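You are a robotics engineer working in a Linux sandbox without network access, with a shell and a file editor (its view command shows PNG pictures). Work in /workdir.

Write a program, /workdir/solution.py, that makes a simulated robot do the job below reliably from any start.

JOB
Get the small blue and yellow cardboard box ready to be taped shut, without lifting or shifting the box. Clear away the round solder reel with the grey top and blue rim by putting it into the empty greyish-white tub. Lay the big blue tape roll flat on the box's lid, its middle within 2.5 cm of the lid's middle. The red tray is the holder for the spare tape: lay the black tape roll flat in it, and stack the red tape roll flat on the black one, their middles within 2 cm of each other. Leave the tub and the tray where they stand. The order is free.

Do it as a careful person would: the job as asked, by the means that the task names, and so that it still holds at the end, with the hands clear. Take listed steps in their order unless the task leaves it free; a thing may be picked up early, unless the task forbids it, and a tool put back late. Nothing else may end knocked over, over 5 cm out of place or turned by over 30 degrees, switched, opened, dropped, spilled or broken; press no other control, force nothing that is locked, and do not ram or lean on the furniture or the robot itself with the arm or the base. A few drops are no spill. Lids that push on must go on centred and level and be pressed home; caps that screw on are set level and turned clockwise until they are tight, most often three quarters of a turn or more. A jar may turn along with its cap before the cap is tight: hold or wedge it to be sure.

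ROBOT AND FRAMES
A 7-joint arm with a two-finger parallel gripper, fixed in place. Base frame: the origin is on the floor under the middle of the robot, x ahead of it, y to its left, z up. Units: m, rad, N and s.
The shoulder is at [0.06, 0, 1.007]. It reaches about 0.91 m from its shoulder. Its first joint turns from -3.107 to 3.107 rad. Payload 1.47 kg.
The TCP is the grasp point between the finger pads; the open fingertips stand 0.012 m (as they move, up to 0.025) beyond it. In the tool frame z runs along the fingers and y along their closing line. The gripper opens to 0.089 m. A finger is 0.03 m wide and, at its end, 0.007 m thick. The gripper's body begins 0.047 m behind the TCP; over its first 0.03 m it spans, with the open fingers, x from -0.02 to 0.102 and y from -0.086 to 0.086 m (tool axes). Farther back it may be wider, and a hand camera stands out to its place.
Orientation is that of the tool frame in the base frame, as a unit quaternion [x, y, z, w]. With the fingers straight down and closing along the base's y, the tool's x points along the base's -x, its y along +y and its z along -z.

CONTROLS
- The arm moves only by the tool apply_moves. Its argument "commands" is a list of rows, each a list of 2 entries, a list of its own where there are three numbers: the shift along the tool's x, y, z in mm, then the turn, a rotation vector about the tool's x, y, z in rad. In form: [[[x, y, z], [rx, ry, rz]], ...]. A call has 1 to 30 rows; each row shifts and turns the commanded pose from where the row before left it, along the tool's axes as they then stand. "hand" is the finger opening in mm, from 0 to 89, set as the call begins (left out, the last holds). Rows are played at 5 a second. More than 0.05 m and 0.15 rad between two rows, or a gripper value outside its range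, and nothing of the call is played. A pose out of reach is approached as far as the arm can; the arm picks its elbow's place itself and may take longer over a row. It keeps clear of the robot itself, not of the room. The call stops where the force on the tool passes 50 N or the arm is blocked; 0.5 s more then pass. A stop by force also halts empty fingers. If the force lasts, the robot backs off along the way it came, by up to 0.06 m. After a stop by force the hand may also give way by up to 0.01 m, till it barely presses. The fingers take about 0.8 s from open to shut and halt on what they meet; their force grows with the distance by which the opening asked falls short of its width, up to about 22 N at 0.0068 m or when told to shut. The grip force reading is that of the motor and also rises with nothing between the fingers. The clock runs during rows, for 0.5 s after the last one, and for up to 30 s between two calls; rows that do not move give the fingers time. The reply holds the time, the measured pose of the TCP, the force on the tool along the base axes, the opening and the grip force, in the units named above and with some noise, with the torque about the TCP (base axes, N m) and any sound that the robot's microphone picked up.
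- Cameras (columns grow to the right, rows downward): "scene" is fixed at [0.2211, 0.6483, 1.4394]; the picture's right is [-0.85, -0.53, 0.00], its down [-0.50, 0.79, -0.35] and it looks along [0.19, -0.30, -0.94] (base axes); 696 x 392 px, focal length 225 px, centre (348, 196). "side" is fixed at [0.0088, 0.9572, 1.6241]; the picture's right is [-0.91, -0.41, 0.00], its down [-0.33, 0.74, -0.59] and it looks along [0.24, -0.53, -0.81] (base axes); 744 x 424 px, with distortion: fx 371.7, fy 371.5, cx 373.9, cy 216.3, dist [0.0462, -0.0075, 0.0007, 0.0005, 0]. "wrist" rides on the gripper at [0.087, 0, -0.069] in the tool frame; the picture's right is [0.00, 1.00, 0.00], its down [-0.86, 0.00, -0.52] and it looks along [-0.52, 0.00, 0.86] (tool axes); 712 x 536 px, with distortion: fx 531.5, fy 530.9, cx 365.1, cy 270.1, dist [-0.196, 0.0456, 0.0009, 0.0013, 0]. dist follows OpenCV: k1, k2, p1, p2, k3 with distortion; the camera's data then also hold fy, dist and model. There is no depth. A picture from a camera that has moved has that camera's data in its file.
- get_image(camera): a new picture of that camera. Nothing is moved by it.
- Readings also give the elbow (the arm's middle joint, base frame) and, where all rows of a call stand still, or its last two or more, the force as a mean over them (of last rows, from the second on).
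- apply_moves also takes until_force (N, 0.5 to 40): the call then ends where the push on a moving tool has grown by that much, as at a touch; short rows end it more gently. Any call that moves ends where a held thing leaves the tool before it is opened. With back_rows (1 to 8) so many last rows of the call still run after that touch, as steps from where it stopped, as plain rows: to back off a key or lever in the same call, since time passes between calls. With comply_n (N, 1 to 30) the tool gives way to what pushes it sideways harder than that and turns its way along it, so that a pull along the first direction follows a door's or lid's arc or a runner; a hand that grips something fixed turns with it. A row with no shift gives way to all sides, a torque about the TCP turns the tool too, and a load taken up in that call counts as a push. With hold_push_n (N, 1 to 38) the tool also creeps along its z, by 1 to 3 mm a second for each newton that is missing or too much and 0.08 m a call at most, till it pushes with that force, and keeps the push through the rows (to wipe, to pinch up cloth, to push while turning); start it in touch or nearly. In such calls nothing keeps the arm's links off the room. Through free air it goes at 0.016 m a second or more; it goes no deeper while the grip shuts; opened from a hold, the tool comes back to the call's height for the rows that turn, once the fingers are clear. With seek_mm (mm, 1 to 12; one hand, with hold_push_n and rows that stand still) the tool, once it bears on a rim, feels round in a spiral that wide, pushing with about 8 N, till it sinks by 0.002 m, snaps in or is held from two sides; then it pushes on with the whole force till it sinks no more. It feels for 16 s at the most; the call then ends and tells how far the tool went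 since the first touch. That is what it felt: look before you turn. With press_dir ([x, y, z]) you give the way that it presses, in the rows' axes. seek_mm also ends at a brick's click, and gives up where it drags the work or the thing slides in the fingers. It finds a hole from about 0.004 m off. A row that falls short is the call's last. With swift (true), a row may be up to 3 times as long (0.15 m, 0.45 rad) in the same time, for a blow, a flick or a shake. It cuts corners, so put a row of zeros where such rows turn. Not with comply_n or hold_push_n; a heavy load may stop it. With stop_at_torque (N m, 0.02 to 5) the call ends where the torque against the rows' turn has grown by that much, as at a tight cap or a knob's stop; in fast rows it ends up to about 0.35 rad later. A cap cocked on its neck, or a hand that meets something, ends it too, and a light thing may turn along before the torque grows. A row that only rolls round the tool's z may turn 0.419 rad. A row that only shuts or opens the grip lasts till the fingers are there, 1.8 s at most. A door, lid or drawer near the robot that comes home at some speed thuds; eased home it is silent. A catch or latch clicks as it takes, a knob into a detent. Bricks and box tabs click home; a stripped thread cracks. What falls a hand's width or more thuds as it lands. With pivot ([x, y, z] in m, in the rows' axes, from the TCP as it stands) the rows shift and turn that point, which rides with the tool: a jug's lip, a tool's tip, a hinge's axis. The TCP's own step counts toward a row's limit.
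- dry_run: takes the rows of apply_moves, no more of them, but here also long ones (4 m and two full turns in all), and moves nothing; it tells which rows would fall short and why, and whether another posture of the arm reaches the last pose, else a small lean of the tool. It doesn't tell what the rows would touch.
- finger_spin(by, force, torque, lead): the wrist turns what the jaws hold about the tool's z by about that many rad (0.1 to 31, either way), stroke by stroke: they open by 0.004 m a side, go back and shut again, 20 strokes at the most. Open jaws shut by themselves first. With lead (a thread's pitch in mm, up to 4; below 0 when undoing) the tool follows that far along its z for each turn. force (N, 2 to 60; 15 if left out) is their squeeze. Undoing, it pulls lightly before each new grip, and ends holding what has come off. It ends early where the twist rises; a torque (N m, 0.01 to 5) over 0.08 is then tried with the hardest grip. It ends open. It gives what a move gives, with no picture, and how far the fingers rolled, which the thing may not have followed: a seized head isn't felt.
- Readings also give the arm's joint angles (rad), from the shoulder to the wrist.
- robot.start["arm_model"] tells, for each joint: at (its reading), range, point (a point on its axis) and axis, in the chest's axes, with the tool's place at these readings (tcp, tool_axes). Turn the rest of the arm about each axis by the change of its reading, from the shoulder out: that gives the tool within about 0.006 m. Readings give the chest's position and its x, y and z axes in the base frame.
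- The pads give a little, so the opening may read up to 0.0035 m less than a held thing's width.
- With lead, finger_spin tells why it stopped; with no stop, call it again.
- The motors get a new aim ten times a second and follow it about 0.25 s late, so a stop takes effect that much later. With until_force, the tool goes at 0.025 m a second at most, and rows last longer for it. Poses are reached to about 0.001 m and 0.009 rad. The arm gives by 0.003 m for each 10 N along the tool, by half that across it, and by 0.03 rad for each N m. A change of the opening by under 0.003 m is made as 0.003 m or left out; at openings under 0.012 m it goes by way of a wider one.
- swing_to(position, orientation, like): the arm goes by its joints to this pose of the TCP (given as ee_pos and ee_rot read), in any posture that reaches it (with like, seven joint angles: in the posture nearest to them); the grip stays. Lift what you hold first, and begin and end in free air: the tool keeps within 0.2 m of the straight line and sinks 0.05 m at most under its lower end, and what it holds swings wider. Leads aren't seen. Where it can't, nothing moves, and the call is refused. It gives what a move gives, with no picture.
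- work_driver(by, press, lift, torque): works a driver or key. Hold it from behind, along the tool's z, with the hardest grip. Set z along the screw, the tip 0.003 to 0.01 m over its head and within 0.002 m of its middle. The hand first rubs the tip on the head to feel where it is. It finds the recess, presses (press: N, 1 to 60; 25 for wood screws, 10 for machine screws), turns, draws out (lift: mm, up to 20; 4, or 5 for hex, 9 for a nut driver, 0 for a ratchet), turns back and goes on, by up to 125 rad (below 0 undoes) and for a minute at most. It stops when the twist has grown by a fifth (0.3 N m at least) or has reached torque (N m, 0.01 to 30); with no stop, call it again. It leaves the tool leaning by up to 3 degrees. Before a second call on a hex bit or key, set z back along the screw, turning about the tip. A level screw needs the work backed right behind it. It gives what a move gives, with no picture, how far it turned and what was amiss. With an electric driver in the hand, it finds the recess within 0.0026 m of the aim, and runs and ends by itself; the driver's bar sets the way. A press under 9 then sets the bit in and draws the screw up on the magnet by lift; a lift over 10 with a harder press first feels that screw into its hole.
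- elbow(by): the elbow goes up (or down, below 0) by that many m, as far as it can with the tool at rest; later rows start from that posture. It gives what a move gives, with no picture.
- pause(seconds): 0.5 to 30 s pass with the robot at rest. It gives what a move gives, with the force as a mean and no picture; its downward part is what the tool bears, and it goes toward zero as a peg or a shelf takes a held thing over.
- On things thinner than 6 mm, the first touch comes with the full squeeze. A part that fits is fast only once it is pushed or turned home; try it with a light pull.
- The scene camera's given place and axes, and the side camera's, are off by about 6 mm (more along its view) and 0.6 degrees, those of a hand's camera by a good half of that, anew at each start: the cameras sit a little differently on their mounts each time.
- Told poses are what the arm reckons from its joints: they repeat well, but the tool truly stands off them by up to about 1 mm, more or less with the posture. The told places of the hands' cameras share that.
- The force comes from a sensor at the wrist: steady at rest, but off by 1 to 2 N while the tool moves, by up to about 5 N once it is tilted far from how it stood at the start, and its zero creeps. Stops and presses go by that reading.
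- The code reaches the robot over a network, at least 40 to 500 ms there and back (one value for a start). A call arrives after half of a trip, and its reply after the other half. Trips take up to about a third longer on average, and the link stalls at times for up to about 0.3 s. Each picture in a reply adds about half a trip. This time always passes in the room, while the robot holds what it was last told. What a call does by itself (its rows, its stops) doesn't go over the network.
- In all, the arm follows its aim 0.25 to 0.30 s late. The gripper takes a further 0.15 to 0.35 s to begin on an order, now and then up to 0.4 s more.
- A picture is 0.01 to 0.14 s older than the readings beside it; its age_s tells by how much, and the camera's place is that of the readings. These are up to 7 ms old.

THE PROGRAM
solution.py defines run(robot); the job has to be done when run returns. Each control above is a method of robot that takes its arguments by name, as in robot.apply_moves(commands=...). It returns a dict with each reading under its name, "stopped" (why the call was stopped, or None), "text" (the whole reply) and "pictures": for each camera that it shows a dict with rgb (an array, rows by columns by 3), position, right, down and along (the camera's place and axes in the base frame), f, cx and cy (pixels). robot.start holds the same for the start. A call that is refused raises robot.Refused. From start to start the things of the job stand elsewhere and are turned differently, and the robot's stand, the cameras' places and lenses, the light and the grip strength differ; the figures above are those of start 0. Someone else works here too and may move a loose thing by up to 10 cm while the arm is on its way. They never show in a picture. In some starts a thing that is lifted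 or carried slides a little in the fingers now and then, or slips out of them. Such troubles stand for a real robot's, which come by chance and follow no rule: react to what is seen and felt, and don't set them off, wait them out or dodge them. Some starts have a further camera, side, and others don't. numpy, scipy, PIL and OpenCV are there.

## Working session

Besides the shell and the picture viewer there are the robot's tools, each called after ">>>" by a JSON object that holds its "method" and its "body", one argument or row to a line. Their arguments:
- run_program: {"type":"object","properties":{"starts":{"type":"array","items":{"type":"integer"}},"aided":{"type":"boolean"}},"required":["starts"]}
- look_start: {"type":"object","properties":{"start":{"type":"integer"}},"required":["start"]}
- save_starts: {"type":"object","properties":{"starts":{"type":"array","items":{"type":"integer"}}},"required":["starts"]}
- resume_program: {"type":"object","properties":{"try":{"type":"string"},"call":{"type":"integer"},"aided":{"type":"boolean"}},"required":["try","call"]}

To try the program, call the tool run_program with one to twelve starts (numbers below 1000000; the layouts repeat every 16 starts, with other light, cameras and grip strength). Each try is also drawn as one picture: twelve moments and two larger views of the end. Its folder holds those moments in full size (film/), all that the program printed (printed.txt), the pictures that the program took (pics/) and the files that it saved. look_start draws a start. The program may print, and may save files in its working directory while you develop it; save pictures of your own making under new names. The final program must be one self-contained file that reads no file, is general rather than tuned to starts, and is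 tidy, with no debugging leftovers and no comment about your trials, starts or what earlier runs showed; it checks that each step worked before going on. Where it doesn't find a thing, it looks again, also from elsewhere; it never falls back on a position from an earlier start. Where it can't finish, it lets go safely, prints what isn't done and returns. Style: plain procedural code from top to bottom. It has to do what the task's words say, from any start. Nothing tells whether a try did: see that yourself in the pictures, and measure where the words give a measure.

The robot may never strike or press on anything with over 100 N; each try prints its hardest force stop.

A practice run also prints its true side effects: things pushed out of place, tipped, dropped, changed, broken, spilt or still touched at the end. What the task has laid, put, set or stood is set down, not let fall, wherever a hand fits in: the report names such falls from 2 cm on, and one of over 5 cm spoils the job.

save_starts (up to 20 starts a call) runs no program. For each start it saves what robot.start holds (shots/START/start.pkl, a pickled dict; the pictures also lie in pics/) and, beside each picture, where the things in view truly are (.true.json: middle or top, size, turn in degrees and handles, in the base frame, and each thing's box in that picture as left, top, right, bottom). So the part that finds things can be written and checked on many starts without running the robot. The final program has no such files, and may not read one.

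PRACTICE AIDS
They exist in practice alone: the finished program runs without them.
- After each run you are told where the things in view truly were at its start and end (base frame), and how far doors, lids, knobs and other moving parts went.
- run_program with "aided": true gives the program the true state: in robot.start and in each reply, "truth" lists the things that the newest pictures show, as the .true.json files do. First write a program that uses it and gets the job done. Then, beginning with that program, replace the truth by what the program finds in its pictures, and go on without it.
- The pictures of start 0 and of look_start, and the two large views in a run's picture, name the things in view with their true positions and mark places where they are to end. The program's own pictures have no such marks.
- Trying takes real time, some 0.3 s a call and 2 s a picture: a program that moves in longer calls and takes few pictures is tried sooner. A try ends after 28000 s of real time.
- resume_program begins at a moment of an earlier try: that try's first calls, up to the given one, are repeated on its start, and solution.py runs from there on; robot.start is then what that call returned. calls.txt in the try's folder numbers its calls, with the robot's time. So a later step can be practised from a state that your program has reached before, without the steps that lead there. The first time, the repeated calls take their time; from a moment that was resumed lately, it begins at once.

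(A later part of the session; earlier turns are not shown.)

View /workdir/tmp/m_scene0.png

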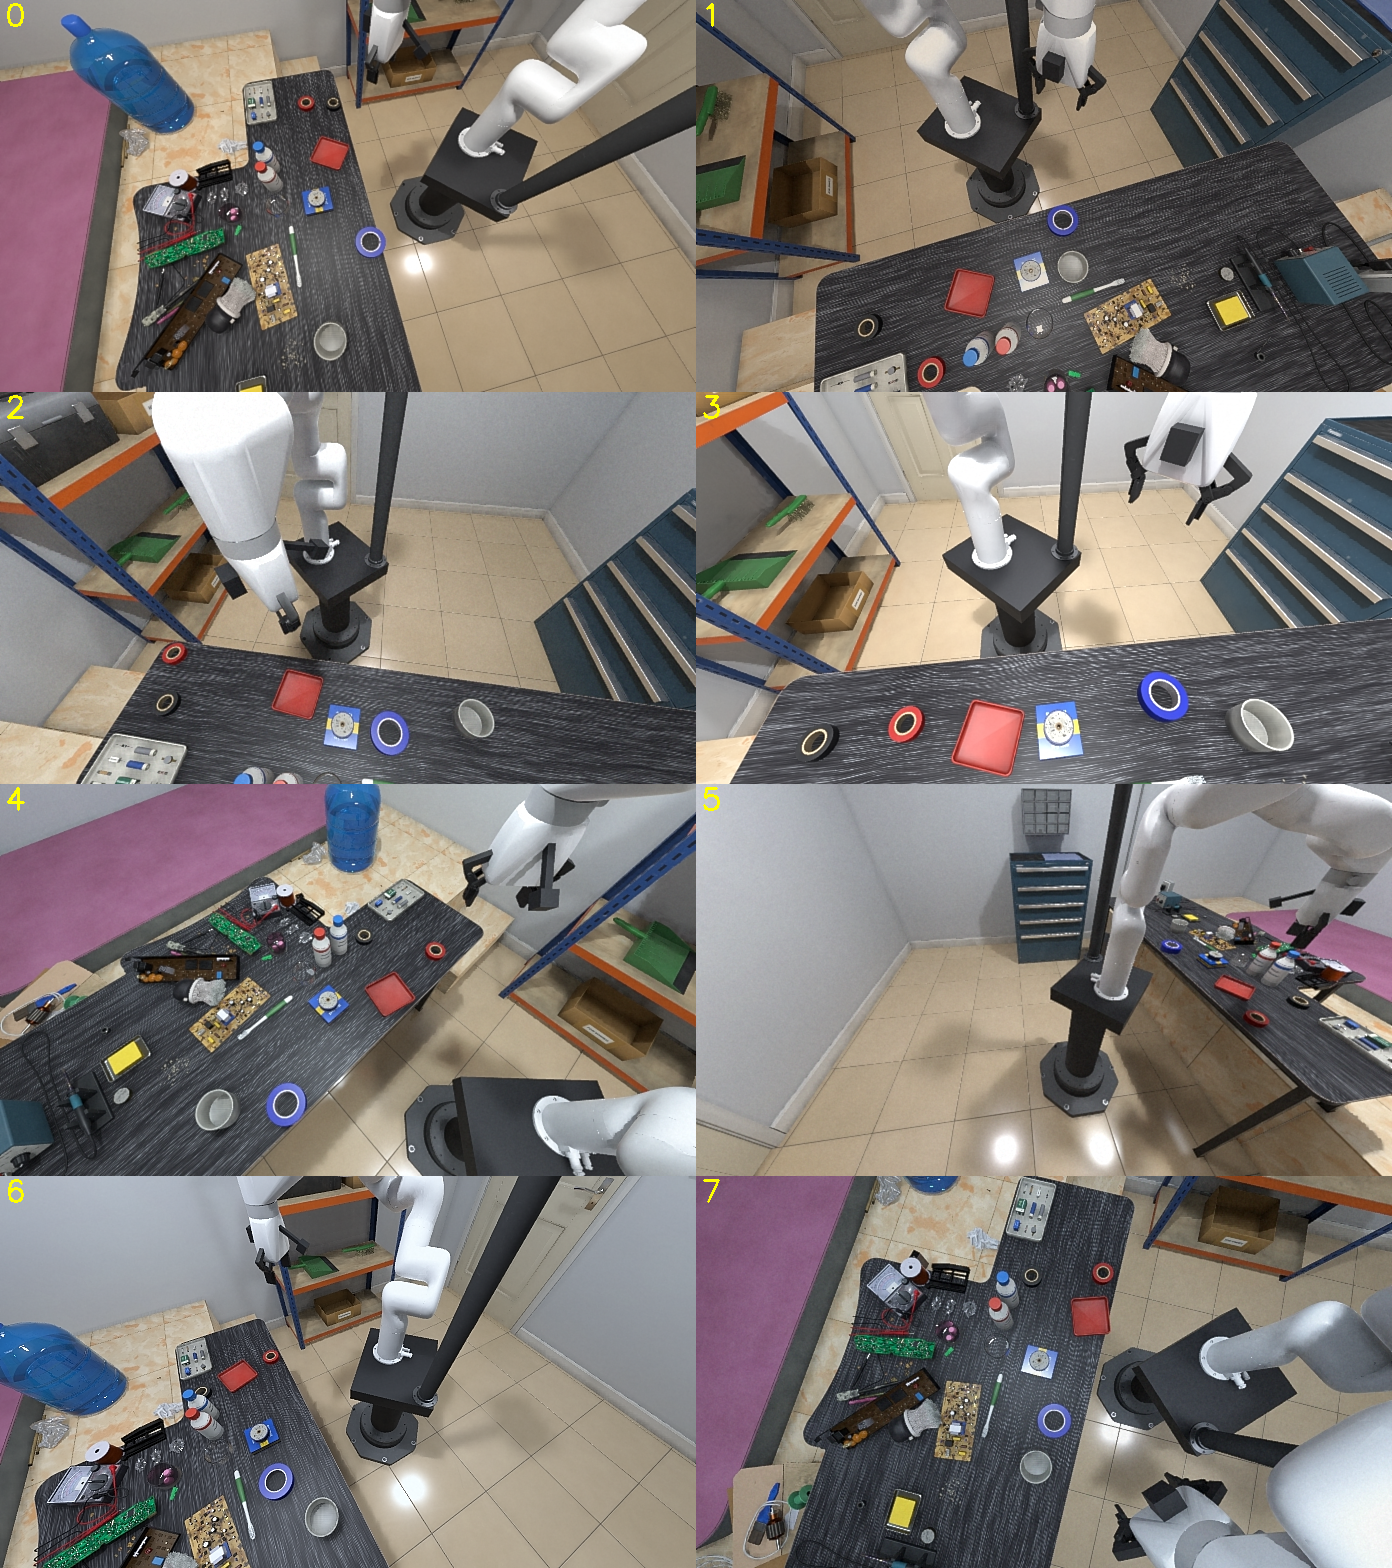

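View /workdir/tmp/m_scene1.png

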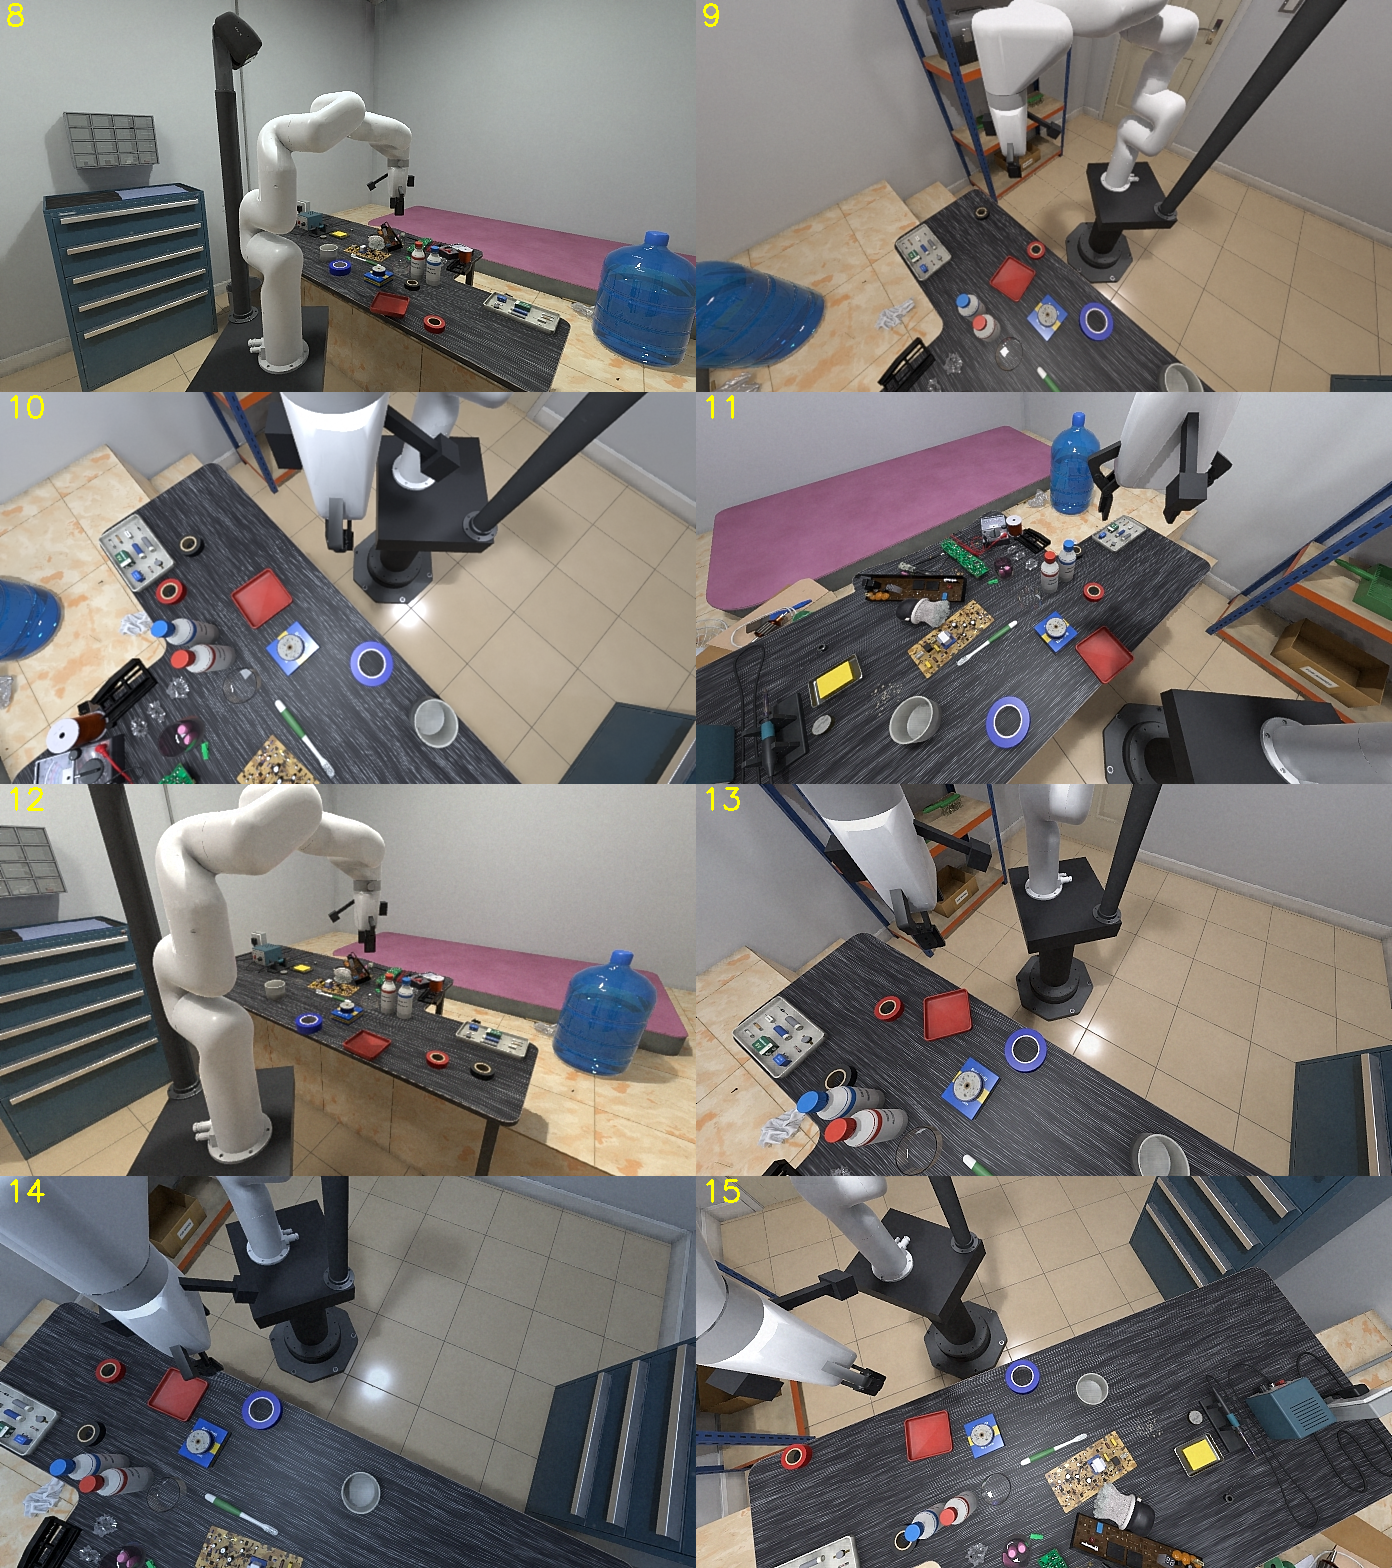

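View /workdir/tmp/m_wrist1.png

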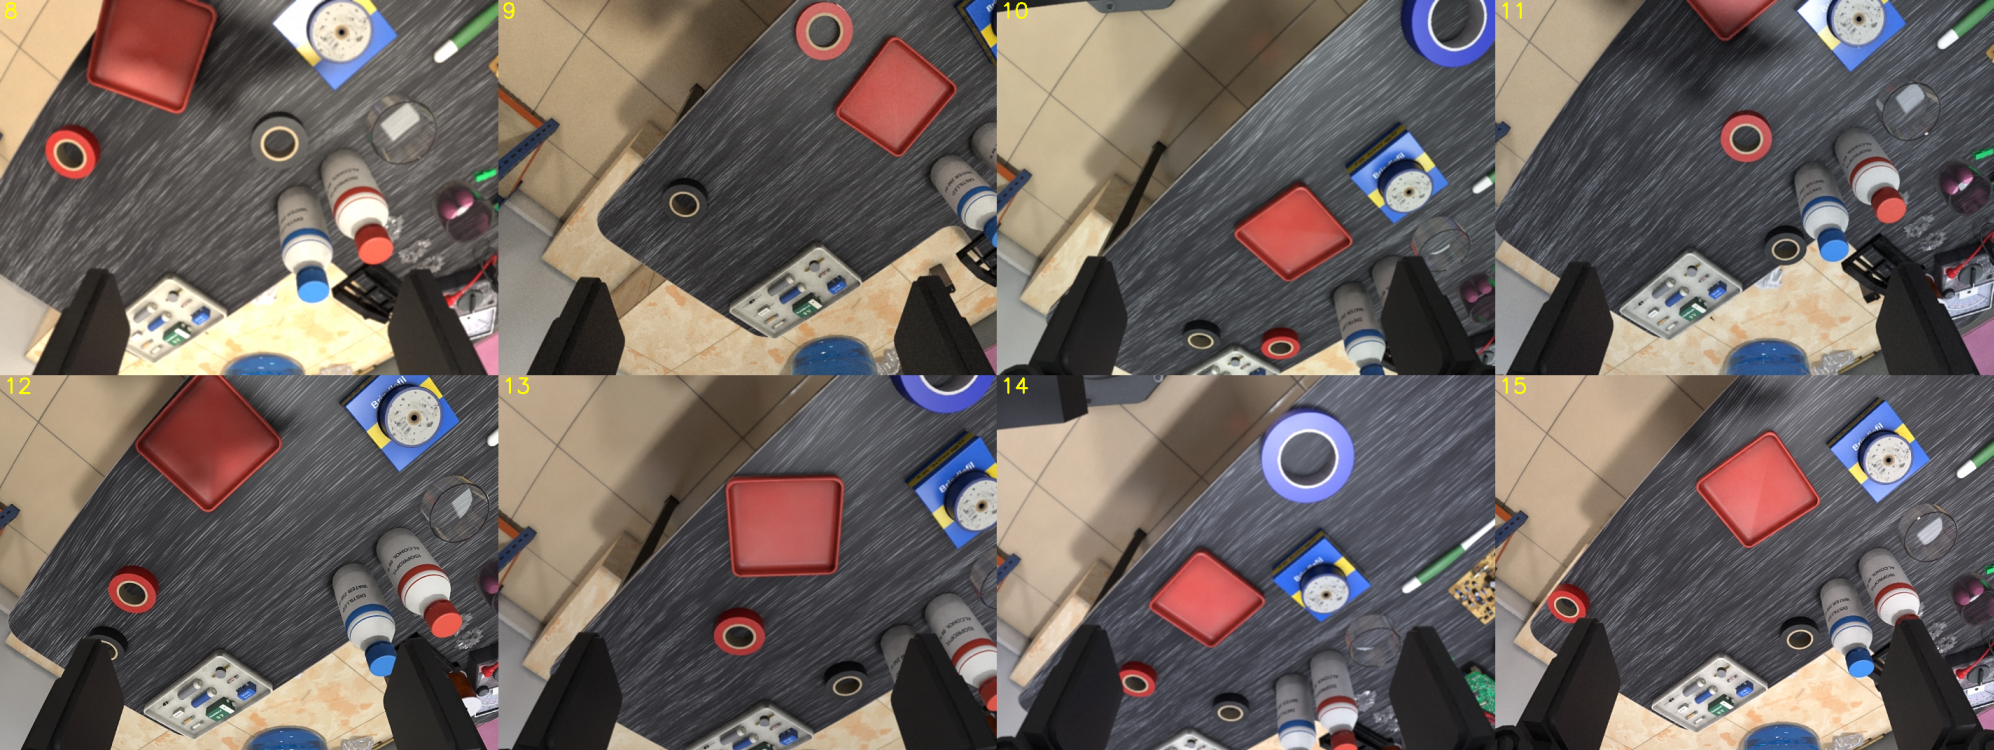

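```bash
cd /workdir; cat > explib.py <<'E'
import numpy as np, cv2, pickle, time
from scipy.spatial.transform import Rotation as Rot
np.set_printoptions(precision=4,suppress=True,linewidth=200)
S={}
def pose(r): return np.array(r['ee_pos']),Rot.from_quat(r['ee_rot']).as_matrix()
def ori(yaw,lean=0.0):
    # tool x heads along yaw; lean>0 points the fingers toward +x of the tool
    x=np.array([np.cos(yaw),np.sin(yaw),0]);z=np.array([0,0,-1.0]);y=np.cross(z,x)
    return np.column_stack([x*np.cos(lean)-z*np.sin(lean),y,z*np.cos(lean)+x*np.sin(lean)])
def rows_to(p0,R0,p,R,step=0.04,turn=0.13):
    rv=Rot.from_matrix(R0.T@R).as_rotvec()
    n=max(1,int(np.ceil(max(np.linalg.norm(p-p0)/step,np.linalg.norm(rv)/turn))))
    rows=[]
    for i in range(n):
        Ri=R0@Rot.from_rotvec(rv*i/n).as_matrix()
        rows.append([list(map(float,Ri.T@(p-p0)/n*1000)),list(map(float,rv/n))])
    return rows
def go(robot,p,R,step=0.04,**kw):
    p=np.array(p,float)
    rows=rows_to(*pose(S['r']),p,R,step)
    for i in range(0,len(rows),30):
        S['r']=robot.apply_moves(commands=rows[i:i+30],**kw)
        if S['r']['stopped']: break
    p1,R1=pose(S['r'])
    print('go',p,'err',(p1-p)*1000,Rot.from_matrix(R.T@R1).as_rotvec(),'t',S['r']['t'],'F',S['r']['contact_force'],'open',S['r']['opening'],S['r']['grip_force'],S['r']['stopped'],list(S['r'].get('pictures',{})))
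    return S['r']
def hand(robot,mm,n=1):
    S['r']=robot.apply_moves(commands=[[[0,0,0],[0,0,0]]]*n,hand=mm)
    print('hand',mm,S['r']['t'],S['r']['opening'],S['r']['grip_force'],S['r']['contact_force'],S['r']['ee_pos'],S['r']['stopped'])
    return S['r']
def swing(robot,p,R):
    S['r']=robot.swing_to(position=list(map(float,p)),orientation=list(map(float,Rot.from_matrix(R).as_quat())))
    print('swing',S['r']['text'])
LOG=[]
def snap(robot,cam,name):
    r=robot.get_image(camera=cam)
    LOG.append((name,r))
    pickle.dump(LOG,open('log.pkl','wb'))
    return r
E
cat explib.py - > solution.py <<'E'
def run(robot):
    S['r']=robot.start
    c=robot.start['pictures']['scene']
    a,d,rt=c['along'],c['down'],c['right']
    p=c['position']+0.17*a+0.03*d
    R=Rot.from_matrix(np.column_stack([a,np.cross(d,a),d])).as_matrix()
    R=R@np.diag([-1,-1,1])
    swing(robot,p-0.02*a*(-1),R)
    r=snap(robot,'scene','a89'); print(r.keys()); print(r['text'])
    snap(robot,'wrist','w89')
    for h in (57,20,0):
        hand(robot,h,5); snap(robot,'scene','a%d'%h); snap(robot,'wrist','w%d'%h)
    hand(robot,57,5)
    R2=R@Rot.from_rotvec([0,0,np.pi/2]).as_matrix()
    go(robot,p+0.04*a+0.05*d,R2); snap(robot,'scene','b57')
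    R3=R@Rot.from_rotvec([0,0,np.pi*0.999]).as_matrix()
    go(robot,p+0.04*a+0.05*d,R3); snap(robot,'scene','c57')
    go(robot,p-0.04*a+0.0*d,R3); snap(robot,'scene','d57')
    print(robot.dry_run(commands=[[[0,0,600],[0,0,0]]]))
E
```

```text
(no output)
```

>>> {"method": "run_program", "body": {
  "starts": [3],
  "aided": true
}}

```text
start 3: the program ran to its end; ended at 28 s after 20 calls; force stops 0; side effects: none; picture: runs/002_start3/film.png
truly, at the start (base frame, m): solder reel middle [0.318, 0.46, 0.762], turned 135.0 degrees; white parts tub middle [0.074, 0.753, 0.75], turned 112.0 degrees; blue tape roll middle [0.129, 0.594, 0.735], turned 38.0 degrees; flux paste box middle [0.318, 0.46, 0.735], turned 135.0 degrees; insulating tape middle [0.626, 0.112, 0.729], turned 15.0 degrees; red parts tray top [0.409, 0.362, 0.724], turned -152.0 degrees; insulating tape middle [0.501, 0.218, 0.729], turned 176.0 degrees
truly, at the end (base frame, m): solder reel middle [0.318, 0.46, 0.762], turned 135.0 degrees; white parts tub middle [0.074, 0.753, 0.75], turned 112.0 degrees; blue tape roll middle [0.129, 0.594, 0.735], turned 38.0 degrees; flux paste box middle [0.318, 0.46, 0.735], turned 135.0 degrees; insulating tape middle [0.626, 0.112, 0.729], turned 15.0 degrees; red parts tray top [0.409, 0.362, 0.724], turned -152.0 degrees; insulating tape middle [0.501, 0.218, 0.729], turned 176.0 degrees; lid middle [0.481, 0.488, 0.863], turned -45.0 degrees; lid middle [0.53, 0.438, 0.863], turned -45.0 degrees; alcohol bottle middle [0.481, 0.488, 0.794], turned -45.0 degrees; distilled water bottle middle [0.53, 0.438, 0.794], turned -45.0 degrees; glass dish middle [0.422, 0.542, 0.737], turned 135.0 degrees; red parts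 tray middle [0.409, 0.362, 0.729], turned -152.0 degrees; board scrubbing brush middle [0.281, 0.641, 0.728], turned 135.0 degrees; smoky plastic pot middle [0.527, 0.644, 0.745], turned 135.0 degrees; transistor packet middle [0.573, 0.559, 0.728], turned 135.0 degrees
e from here)', 'would fall short': 'row 1 (row 1: joint 7 at its end (1 is at the shoulder); short by 0.15 m and 0.0 rad; no clear posture reaches the last pose from here)', 'truth': [{'name': 'solder reel', 'centre': [0.318, 0.46, 0.762], 'size': [0.057, 0.057, 0.024], 'yaw': 135.0, 'tilt': 0, 'foot_top_z': [0.75, 0.774]}, {'name': 'white parts tub', 'centre': [0.074, 0.753, 0.75], 'size': [0.084, 0.082, 0.06], 'yaw': 112.0, 'tilt': 0, 'foot_top_z': [0.72, 0.78]}, {'name': 'blue tape roll', 'centre': [0.129, 0.594, 0.735], 'size': [0.094, 0.092, 0.03], 'yaw': 38.0, 'tilt': 0, 'foot_top_z': [0.72, 0.75]}, {'name': 'flux paste box', 'centre': [0.318, 0.46, 0.735], 'size': [0.08, 0.09, 0.03], 'yaw': 135.0, 'tilt': 0, 'foot_top_z': [0.72, 0.75]}, {'name': 'insulating tape', 'centre': [0.626, 0.112, 0.729], 'size': [0.062, 0.062, 0.019], 'yaw': 15.0, 'tilt': 0, 'foot_top_z': [0.72, 0.739]}, {'name': 'red parts tray', 'top': [0.409, 0.362, 0.724], 'size': [0.09, 0.094], 'yaw': -152.0}, {'name': 'insulating tape', 'centre': [0.501, 0.218, 0.729], 'size': [0.062, 0.062, 0.019], 'yaw': 176.0, 'tilt': 0, 'foot_top_z': [0.72, 0.739]}, {'name': 'lid', 'centre': [0.481, 0.488, 0.863], 'size': [0.03, 0.03, 0.016], 'yaw': -45.0, 'tilt': 0, 'foot_top_z': [0.855, 0.871]}, {'name': 'lid', 'centre': [0.53, 0.438, 0.863], 'size': [0.03, 0.03, 0.016], 'yaw': -45.0, 'tilt': 0, 'foot_top_z': [0.855, 0.871]}, {'name': 'alcohol bottle', 'centre': [0.481, 0.488, 0.794], 'size': [0.052, 0.052, 0.148], 'yaw': -45.0, 'tilt': 0, 'foot_top_z':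 [0.72, 0.868]}, {'name': 'distilled water bottle', 'centre': [0.53, 0.438, 0.794], 'size': [0.052, 0.052, 0.148], 'yaw': -45.0, 'tilt': 0, 'foot_top_z': [0.72, 0.868]}, {'name': 'glass dish', 'centre': [0.422, 0.542, 0.737], 'size': [0.074, 0.072, 0.034], 'yaw': 135.0, 'tilt': 0, 'foot_top_z': [0.72, 0.754]}, {'name': 'red parts tray', 'centre': [0.409, 0.362, 0.729], 'size': [0.11, 0.115, 0.018], 'yaw': -152.0, 'tilt': 0, 'foot_top_z': [0.72, 0.738]}, {'name': 'board scrubbing brush', 'centre': [0.281, 0.641, 0.728], 'size': [0.19, 0.015, 0.017], 'yaw': 135.0, 'tilt': 0, 'foot_top_z': [0.72, 0.737], 'handles': [[0.308, 0.615, 0.724]]}, {'name': 'scorched short fuse', 'centre': [0.316, 0.68, 0.725], 'size': [0.022, 0.005, 0.005], 'yaw': 143.0, 'tilt': 0, 'foot_top_z': [0.723, 0.728]}, {'name': 'smoky plastic pot', 'centre': [0.527, 0.644, 0.745], 'size': [0.064, 0.064, 0.05], 'yaw': 135.0, 'tilt': 0, 'foot_top_z': [0.72, 0.77]}], 'pictures': {}}
```

```bash
cd /workdir; ls -R runs/002_start3; cut -c1-400 runs/002_start3/printed.txt; cut -c1-200 runs/002_start3/calls.txt
```

```text
runs/002_start3:
calls.txt
film
film.png
log.pkl
pics
printed.txt
solution.py

runs/002_start3/film:
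00_0s.png
01_3s.png
02_7s.png
03_7s.png
04_10s.png
05_14s.png
06_21s.png
07_21s.png
08_25s.png
09_25s.png
10_27s.png
11_28s.png

runs/002_start3/pics:
000_scene.json
000_scene.png
000_side.json
000_side.png
000_wrist.json
000_wrist.png
002_scene.json
002_scene.png
003_wrist.json
003_wrist.png
005_scene.json
005_scene.png
006_wrist.json
006_wrist.png
008_scene.json
008_scene.png
009_wrist.json
009_wrist.png
011_scene.json
011_scene.png
012_wrist.json
012_wrist.png
016_scene.json
016_scene.png
018_scene.json
018_scene.png
020_scene.json
020_scene.png
swing t: 3.1
ee_pos: [0.3217, 0.4367, 1.1145]
ee_rot: [0.852, 0.303, 0.402, -0.142]
contact_force: [0.6, 0.6, 0.2]
ft_torque: [-0.07, 0.09, -0.02]
opening: 0.0889
grip_force: 0.1
joint angles: [0.414, -0.496, 0.618, 2.4, -0.117, 0.326, 0.506]
elbow: [-0.0451, -0.013, 1.285]
chest position: [0.0001, -0.0001, 1.0071]
chest axes: [[1.0, 0.0, 0.0], [0.0, 1.0, 0.0], [0.0, 0.0, 1.0]]
dict_keys(['stopped', 'text', 'taken', 'truth', 'pictures'])
taken
hand 57 6.6 0.0568 0.1 [0.5, 0.4, 0.4] [0.3216, 0.4368, 1.1144] None
hand 20 10.1 0.02 0.1 [0.5, 0.4, 0.2] [0.3216, 0.4368, 1.1144] None
hand 0 13.5 0.0 22.9 [0.4, 0.4, 0.4] [0.3216, 0.4368, 1.1144] None
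hand 57 17.2 0.0568 0.2 [0.4, 0.5, 0.3] [0.3216, 0.4368, 1.1144] None
go [0.3412 0.4526 1.0675] err [-0.032 -0.089  0.45 ] [-0.0003  0.0068  0.0039] t 20.7 F [0.6, 0.1, -0.3] open 0.0568 0.2 None []
go [0.3412 0.4526 1.0675] err [-0.032 -0.889  0.35 ] [-0.0062  0.0001 -0.0946] t 24.8 F [0.4, 0.6, 0.2] open 0.0568 0.1 None []
go [0.3508 0.4603 1.1611] err [ -9.691  -8.509 -93.289] [-0.0062  0.0001 -0.0946] t 26.5 F [0.5, 0.5, 0.3] open 0.0568 0.2 None []
{'stopped': None, 'text': 'would fall short: row 1 (row 1: joint 7 at its end (1 is at the shoulder); short by 0.15 m and 0.0 rad; no clear posture reaches the last pose from here)', 'would fall short': 'row 1 (row 1: joint 7 at its end (1 is at the shoulder); short by 0.15 m and 0.0 rad; no clear posture reaches the last pose from here)', 'truth': [{'name': 'solder reel', 'centre': [0.318, 0.46, 
1 3.1 s swing_to
2 3.5 s get_image
3 4.0 s get_image
4 6.6 s apply_moves
5 6.9 s get_image
6 7.4 s get_image
7 10.1 s apply_moves
8 10.5 s get_image
9 11.0 s get_image
10 13.5 s apply_moves
11 13.9 s get_image
12 14.4 s get_image
13 17.2 s apply_moves
14 20.7 s apply_moves
15 21.1 s get_image
16 24.8 s apply_moves
17 25.3 s get_image
18 26.5 s apply_moves
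19 26.9 s get_image
20 27.5 s dry_run
```

```bash
cd /workdir; python3 -c "
import cv2,numpy as np
d='runs/002_start3/pics/'
ims=[cv2.imread(d+n+'_scene.png') for n in ['002','005','008','011','016','018']]
cv2.imwrite('tmp/a.png',np.vstack([np.hstack(ims[i:i+2]) for i in (0,2,4)]))
ims=[cv2.imread(d+n+'_wrist.png') for n in ['003','006','009','012']]
cv2.imwrite('tmp/b.png',np.vstack([np.hstack(ims[i:i+2]) for i in (0,2)]))
"
```

```text
(no output)
```

View /workdir/tmp/a.png

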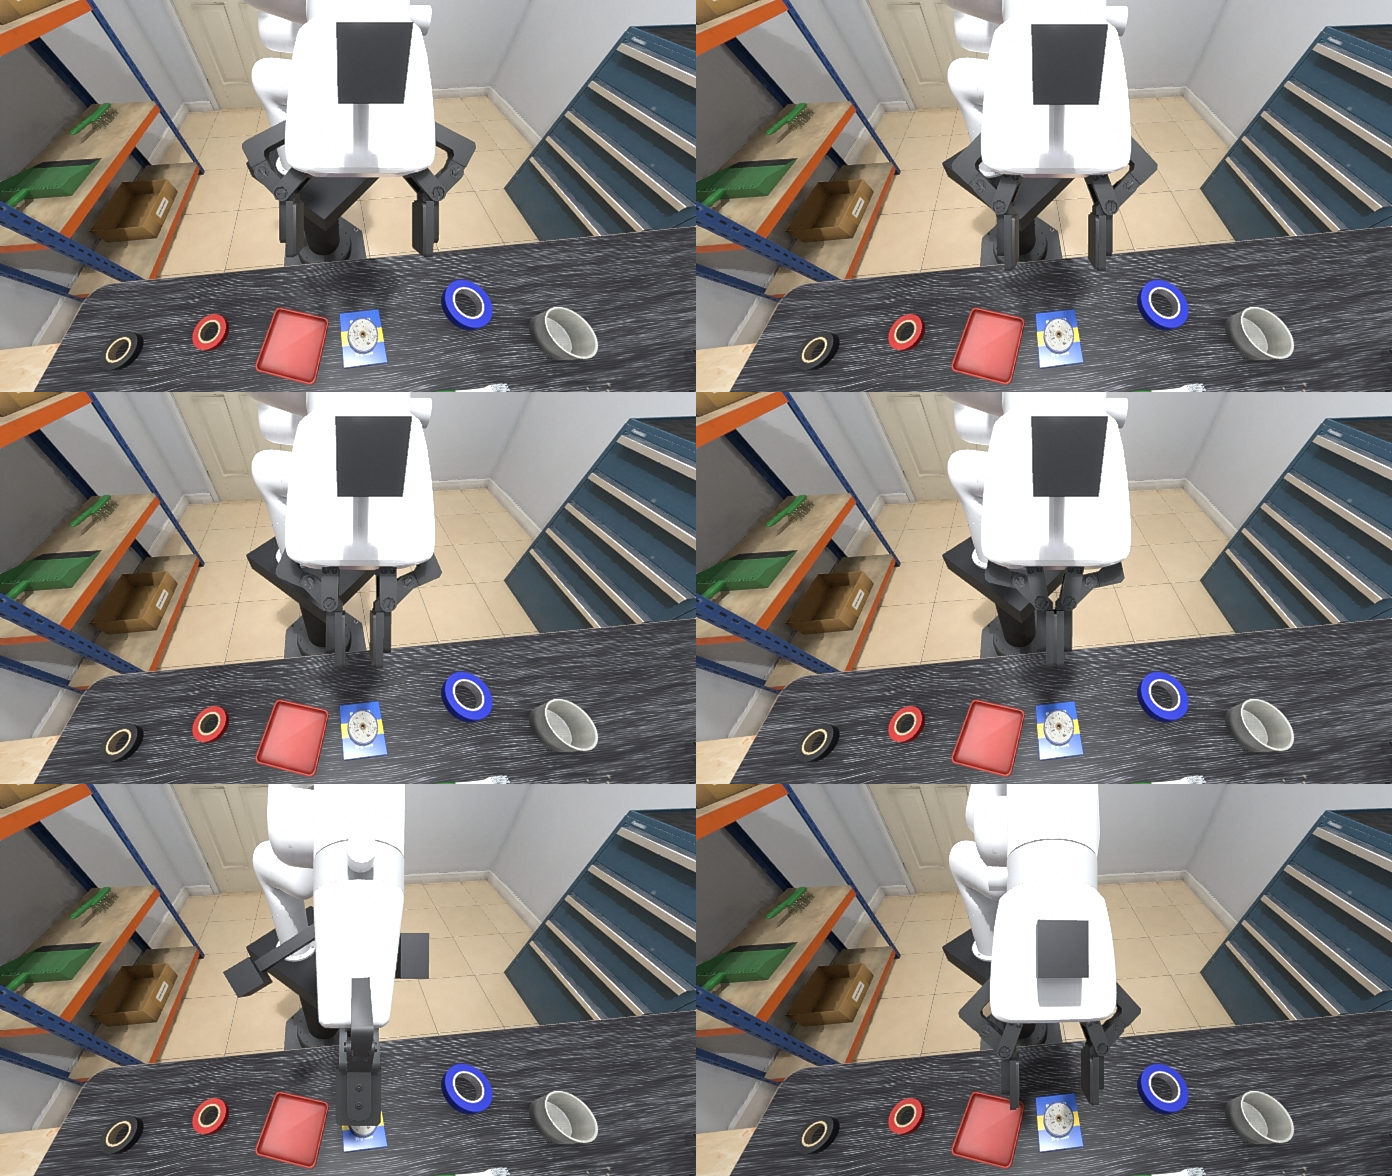

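View /workdir/tmp/b.png

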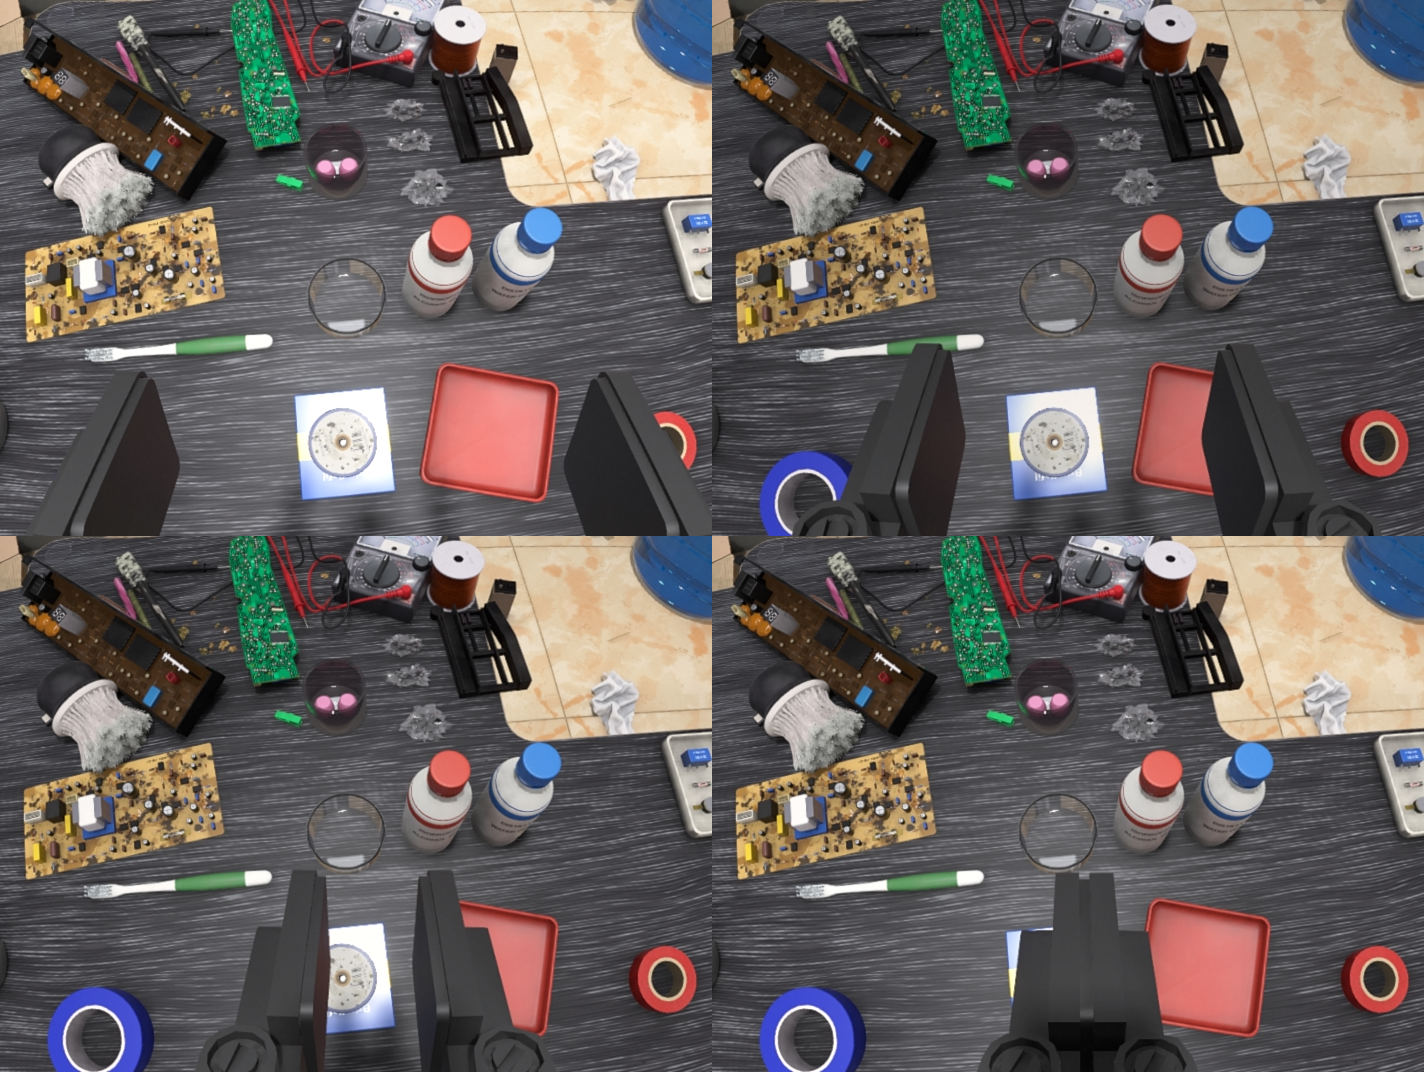

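```bash
cd /workdir; cat > tmp/prof.py <<'E'
import cv2,numpy as np,pickle
from scipy.spatial.transform import Rotation as Rot
L=dict(pickle.load(open('runs/002_start3/log.pkl','rb')))
def warp(name,p,R,ax,off,xr=(-.11,.11),zr=(-.2,.04),s=4000):
    c=L[name]['pictures']['scene']
    u,v=np.meshgrid(np.arange(xr[0],xr[1],1/s),np.arange(zr[0],zr[1],1/s))
    P=p+u[...,None]*R[:,ax]+v[...,None]*R[:,2]+off*R[:,1-ax]-c['position']
    X,Y,Z=P@c['right'],P@c['down'],P@c['along']
    im=cv2.remap(c['rgb'][:,:,::-1],(c['cx']+c['f']*X/Z).astype('f4'),(c['cy']+c['f']*Y/Z).astype('f4'),cv2.INTER_CUBIC)
    im=(255*(im/255.)**.6).astype('u1')
    for a in np.arange(-100,101,20):
        x=int((a/1000-xr[0])*s); cv2.line(im,(x,0),(x,2000),(0,255,0),1); cv2.putText(im,str(a),(x,12),0,.4,(0,0,255))
    for a in np.arange(-200,41,20):
        y=int((a/1000-zr[0])*s); cv2.line(im,(0,y),(2000,y),(0,255,0),1); cv2.putText(im,str(a),(0,y),0,.4,(0,0,255))
    return im
p=np.array([0.3216,0.4368,1.1144]);R=Rot.from_quat([0.852, 0.303, 0.402, -0.142]).as_matrix()
a=warp('a57',p,R,1,0.008)
R2=R@Rot.from_rotvec([0,0,np.pi/2]).as_matrix()
b=warp('b57',np.array([0.3412,0.4526,1.0675]),R2,0,-0.02)
cv2.imwrite('tmp/a.png',np.hstack([a,b]))
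E
python3 tmp/prof.py
```

```text
(no output)
```

View /workdir/tmp/a.png

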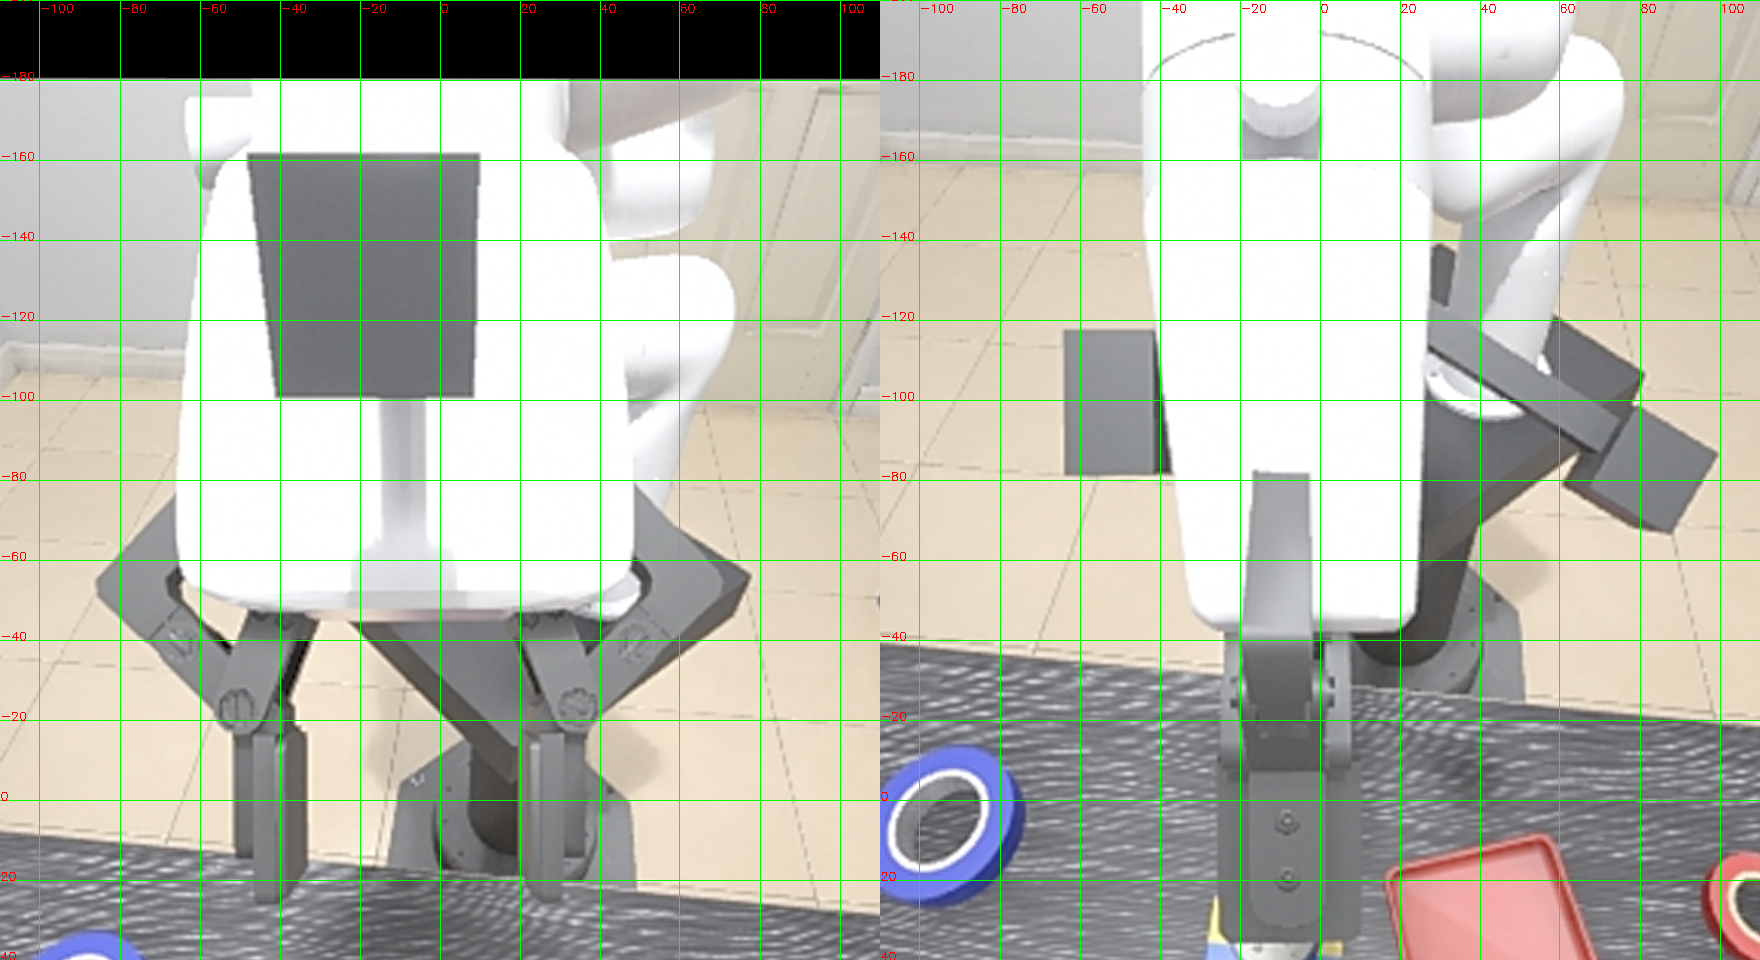

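```bash
cd /workdir; cat >> explib.py <<'E'
def tip(w): return -0.030+np.sqrt(0.055**2-(w/2-0.009)**2)
def truth(robot):
    T={}
    for t in robot.start['truth']:
        if 'centre' in t: T.setdefault(t['name'],[]).append(np.array(t['centre']))
        else: T.setdefault('traytop',[]).append(np.array(t['top']))
    return T
CP=np.array([0.087,0,-0.069]);CA=np.array([-0.5175,0,0.8557])
def view(robot,P,R,d,name):
    go(robot,np.array(P)-R@(CP+d*CA),R); snap(robot,'wrist',name)
E
cat explib.py - > solution.py <<'E'
def run(robot):
    S['r']=robot.start
    T=truth(robot)
    reel=T['solder reel'][0]; tub=T['white parts tub'][0]; blue=T['blue tape roll'][0]
    up=np.array([0,0,1.])
    go(robot,[0.25,0.4,1.0],ori(2.0)); go(robot,[0.25,0.4,1.0],ori(1.0))
    az=lambda p:np.arctan2(p[1],p[0]-0.06)
    for n,P in (('tub',tub+0.03*up),('reel',reel),('blue',blue),('t0',T['insulating tape'][0])):
        view(robot,P,ori(az(P),0.54),0.22,n+'_top')
        view(robot,P+[0,0,0.02],ori(az(P),0.15),0.24,n+'_obl')
        go(robot,pose(S['r'])[0]+[0,0,0.08],ori(az(P),0.15))
    R=ori(az(reel))
    go(robot,reel+0.12*up,R,hand=75)
    z=0.774-0.006+tip(0.057)
    go(robot,[reel[0],reel[1],z],R); snap(robot,'wrist','pregrip')
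    hand(robot,0); snap(robot,'wrist','grip')
    go(robot,reel+0.1*up,R); snap(robot,'wrist','lift')
    R=ori(az(tub))
    go(robot,[tub[0],tub[1],0.86],R); snap(robot,'wrist','over')
    go(robot,[tub[0],tub[1],0.78+0.02+0.021],R); snap(robot,'wrist','over2')
    go(robot,[tub[0],tub[1],0.76],R,step=0.002,until_force=4); r=snap(robot,'wrist','down'); print(r['truth'])
    snap(robot,'scene','down_s')
    hand(robot,62); r=snap(robot,'wrist','rel'); print(S['r']['text'])
    go(robot,[tub[0],tub[1],0.9],R); r=snap(robot,'wrist','end')
E
```

```text
(no output)
```

>>> {"method": "run_program", "body": {
  "starts": [7],
  "aided": true
}}

```text
start 7: the program ran to its end; ended at 43 s after 40 calls; force stops 0; side effects: none; picture: runs/003_start7/film.png
truly, at the start (base frame, m): solder reel middle [0.318, 0.46, 0.762], turned 135.0 degrees; white parts tub middle [0.078, 0.611, 0.75], turned 127.0 degrees; blue tape roll middle [0.153, 0.508, 0.735], turned 158.0 degrees; flux paste box middle [0.318, 0.46, 0.735], turned 135.0 degrees; insulating tape middle [0.561, 0.345, 0.729], turned 80.0 degrees; red parts tray top [0.362, 0.256, 0.724], turned 64.0 degrees; insulating tape middle [0.458, 0.153, 0.729], turned 5.0 degrees
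truly, at the end (base frame, m): solder reel middle [0.079, 0.611, 0.736], turned 165.0 degrees; white parts tub middle [0.079, 0.613, 0.75], turned 127.0 degrees; blue tape roll middle [0.153, 0.508, 0.735], turned 158.0 degrees; flux paste box middle [0.318, 0.46, 0.735], turned 135.0 degrees; insulating tape middle [0.561, 0.345, 0.729], turned 80.0 degrees; red parts tray top [0.362, 0.256, 0.724], turned 64.0 degrees; insulating tape middle [0.458, 0.153, 0.729], turned 5.0 degrees; board scrubbing brush middle [0.281, 0.641, 0.728], turned 135.0 degrees; yellow power board middle [0.294, 0.749, 0.736], turned 143.0 degrees; glass dish middle [0.422, 0.542, 0.737], turned 135.0 degrees; dusting brush middle [0.349, 0.852, 0.746], turned -93.0 degrees; open tin of tip tinner middle [0.06, 0.965, 0.726], turned 135.0 degrees; lid middle [0.481, 0.488, 0.863], turned -45.0 degrees; cellulose tip sponge middle [0.152, 0.993, 0.731]; steel sponge dish middle [0.152, 0.993, 0.728], turned 135.0 degrees; alcohol bottle middle [0.481, 0.488, 0.794], turned -45.0 degrees
truly, parts that move: wire clip jaw turns from 0 (shut) to 26 (open) degrees: -0 at the start, -0 to -0 on the way, -0 at the end
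0, 'foot_top_z': [0.72, 0.75]}, {'name': 'insulating tape', 'centre': [0.561, 0.345, 0.729], 'size': [0.062, 0.062, 0.019], 'yaw': 80.0, 'tilt': 0, 'foot_top_z': [0.72, 0.739]}, {'name': 'red parts tray', 'top': [0.362, 0.256, 0.724], 'size': [0.09, 0.094], 'yaw': 64.0}, {'name': 'insulating tape', 'centre': [0.458, 0.153, 0.729], 'size': [0.062, 0.062, 0.019], 'yaw': 5.0, 'tilt': 0, 'foot_top_z': [0.72, 0.739]}, {'name': 'board scrubbing brush', 'centre': [0.281, 0.641, 0.728], 'size': [0.19, 0.015, 0.017], 'yaw': 135.0, 'tilt': 0, 'foot_top_z': [0.72, 0.737], 'handles': [[0.308, 0.615, 0.724]]}, {'name': 'yellow power board', 'centre': [0.294, 0.749, 0.736], 'size': [0.22, 0.104, 0.032], 'yaw': 143.0, 'tilt': 0, 'foot_top_z': [0.72, 0.752]}, {'name': 'glass dish', 'centre': [0.422, 0.542, 0.737], 'size': [0.074, 0.072, 0.034], 'yaw': 135.0, 'tilt': 0, 'foot_top_z': [0.72, 0.754]}, {'name': 'open tin of tip tinner', 'centre': [0.06, 0.965, 0.726], 'size': [0.038, 0.038, 0.011], 'yaw': 135.0, 'tilt': 0, 'foot_top_z': [0.72, 0.731]}, {'name': 'dusting brush', 'centre': [0.349, 0.852, 0.746], 'size': [0.132, 0.087, 0.052], 'yaw': -93.0, 'tilt': 7, 'foot_top_z': [0.714, 0.778]}, {'name': 'cellulose tip sponge', 'centre': [0.152, 0.993, 0.731], 'corners': [[0.109, 0.999, 0.731], [0.157, 0.95, 0.731], [0.195, 0.988, 0.731], [0.147, 1.036, 0.731]], 'top_z': 0.738}, {'name': 'steel sponge dish', 'centre': [0.152, 0.993, 0.728], 'size': [0.108, 0.078, 0.016], 'yaw': 135.0, 'tilt': 0, 'foot_top_z': [0.72, 0.736]}, {'name': 'wire clip jaw', 'centre': [0.486, 0.677, 0.726], 'moves': 'turns', 'axis': [0.97, 0.26, 0.0], 'pivot': [0.486, 0.675, 0.726], 'now': -0.0, 'shut_open': [0.0, 26.0]}, {'name': 'alcohol bottle', 'centre': [0.481, 0.488, 0.794], 'size': [0.052, 0.052, 0.148], 'yaw':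 -45.0, 'tilt': 0, 'foot_top_z': [0.72, 0.868]}]
hand 62 41.1 0.062 0.9 [0.8, 0.5, 1.6] [0.0785, 0.6122, 0.8011] None
t: 41.1
ee_pos: [0.0785, 0.6122, 0.8011]
ee_rot: [0.718, 0.697, -0.001, -0.001]
contact_force: [0.8, 0.5, 1.6]
mean force: [0.41, -0.21, 1.75]
ft_torque: [0.03, -0.06, 0.0]
opening: 0.062
grip_force: 0.9
joint angles: [1.585, 0.667, -0.056, 1.59, 0.045, 0.885, -0.028]
elbow: [0.0599, 0.2219, 1.2048]
joints allow a turn about the tool's z of: [2.269, -3.491]
chest position: [-0.0, 0.0, 1.007]
chest axes: [[1.0, 0.0, 0.0], [0.0, 1.0, 0.0], [0.0, 0.0, 1.0]]
go [0.078 0.611 0.9  ] err [-0.2 -0.5 -2.5] [ 0.0042 -0.0015  0.0002] t 43.3 F [0.0, 0.0, 0.0] open 0.0616 0.0 None []
```

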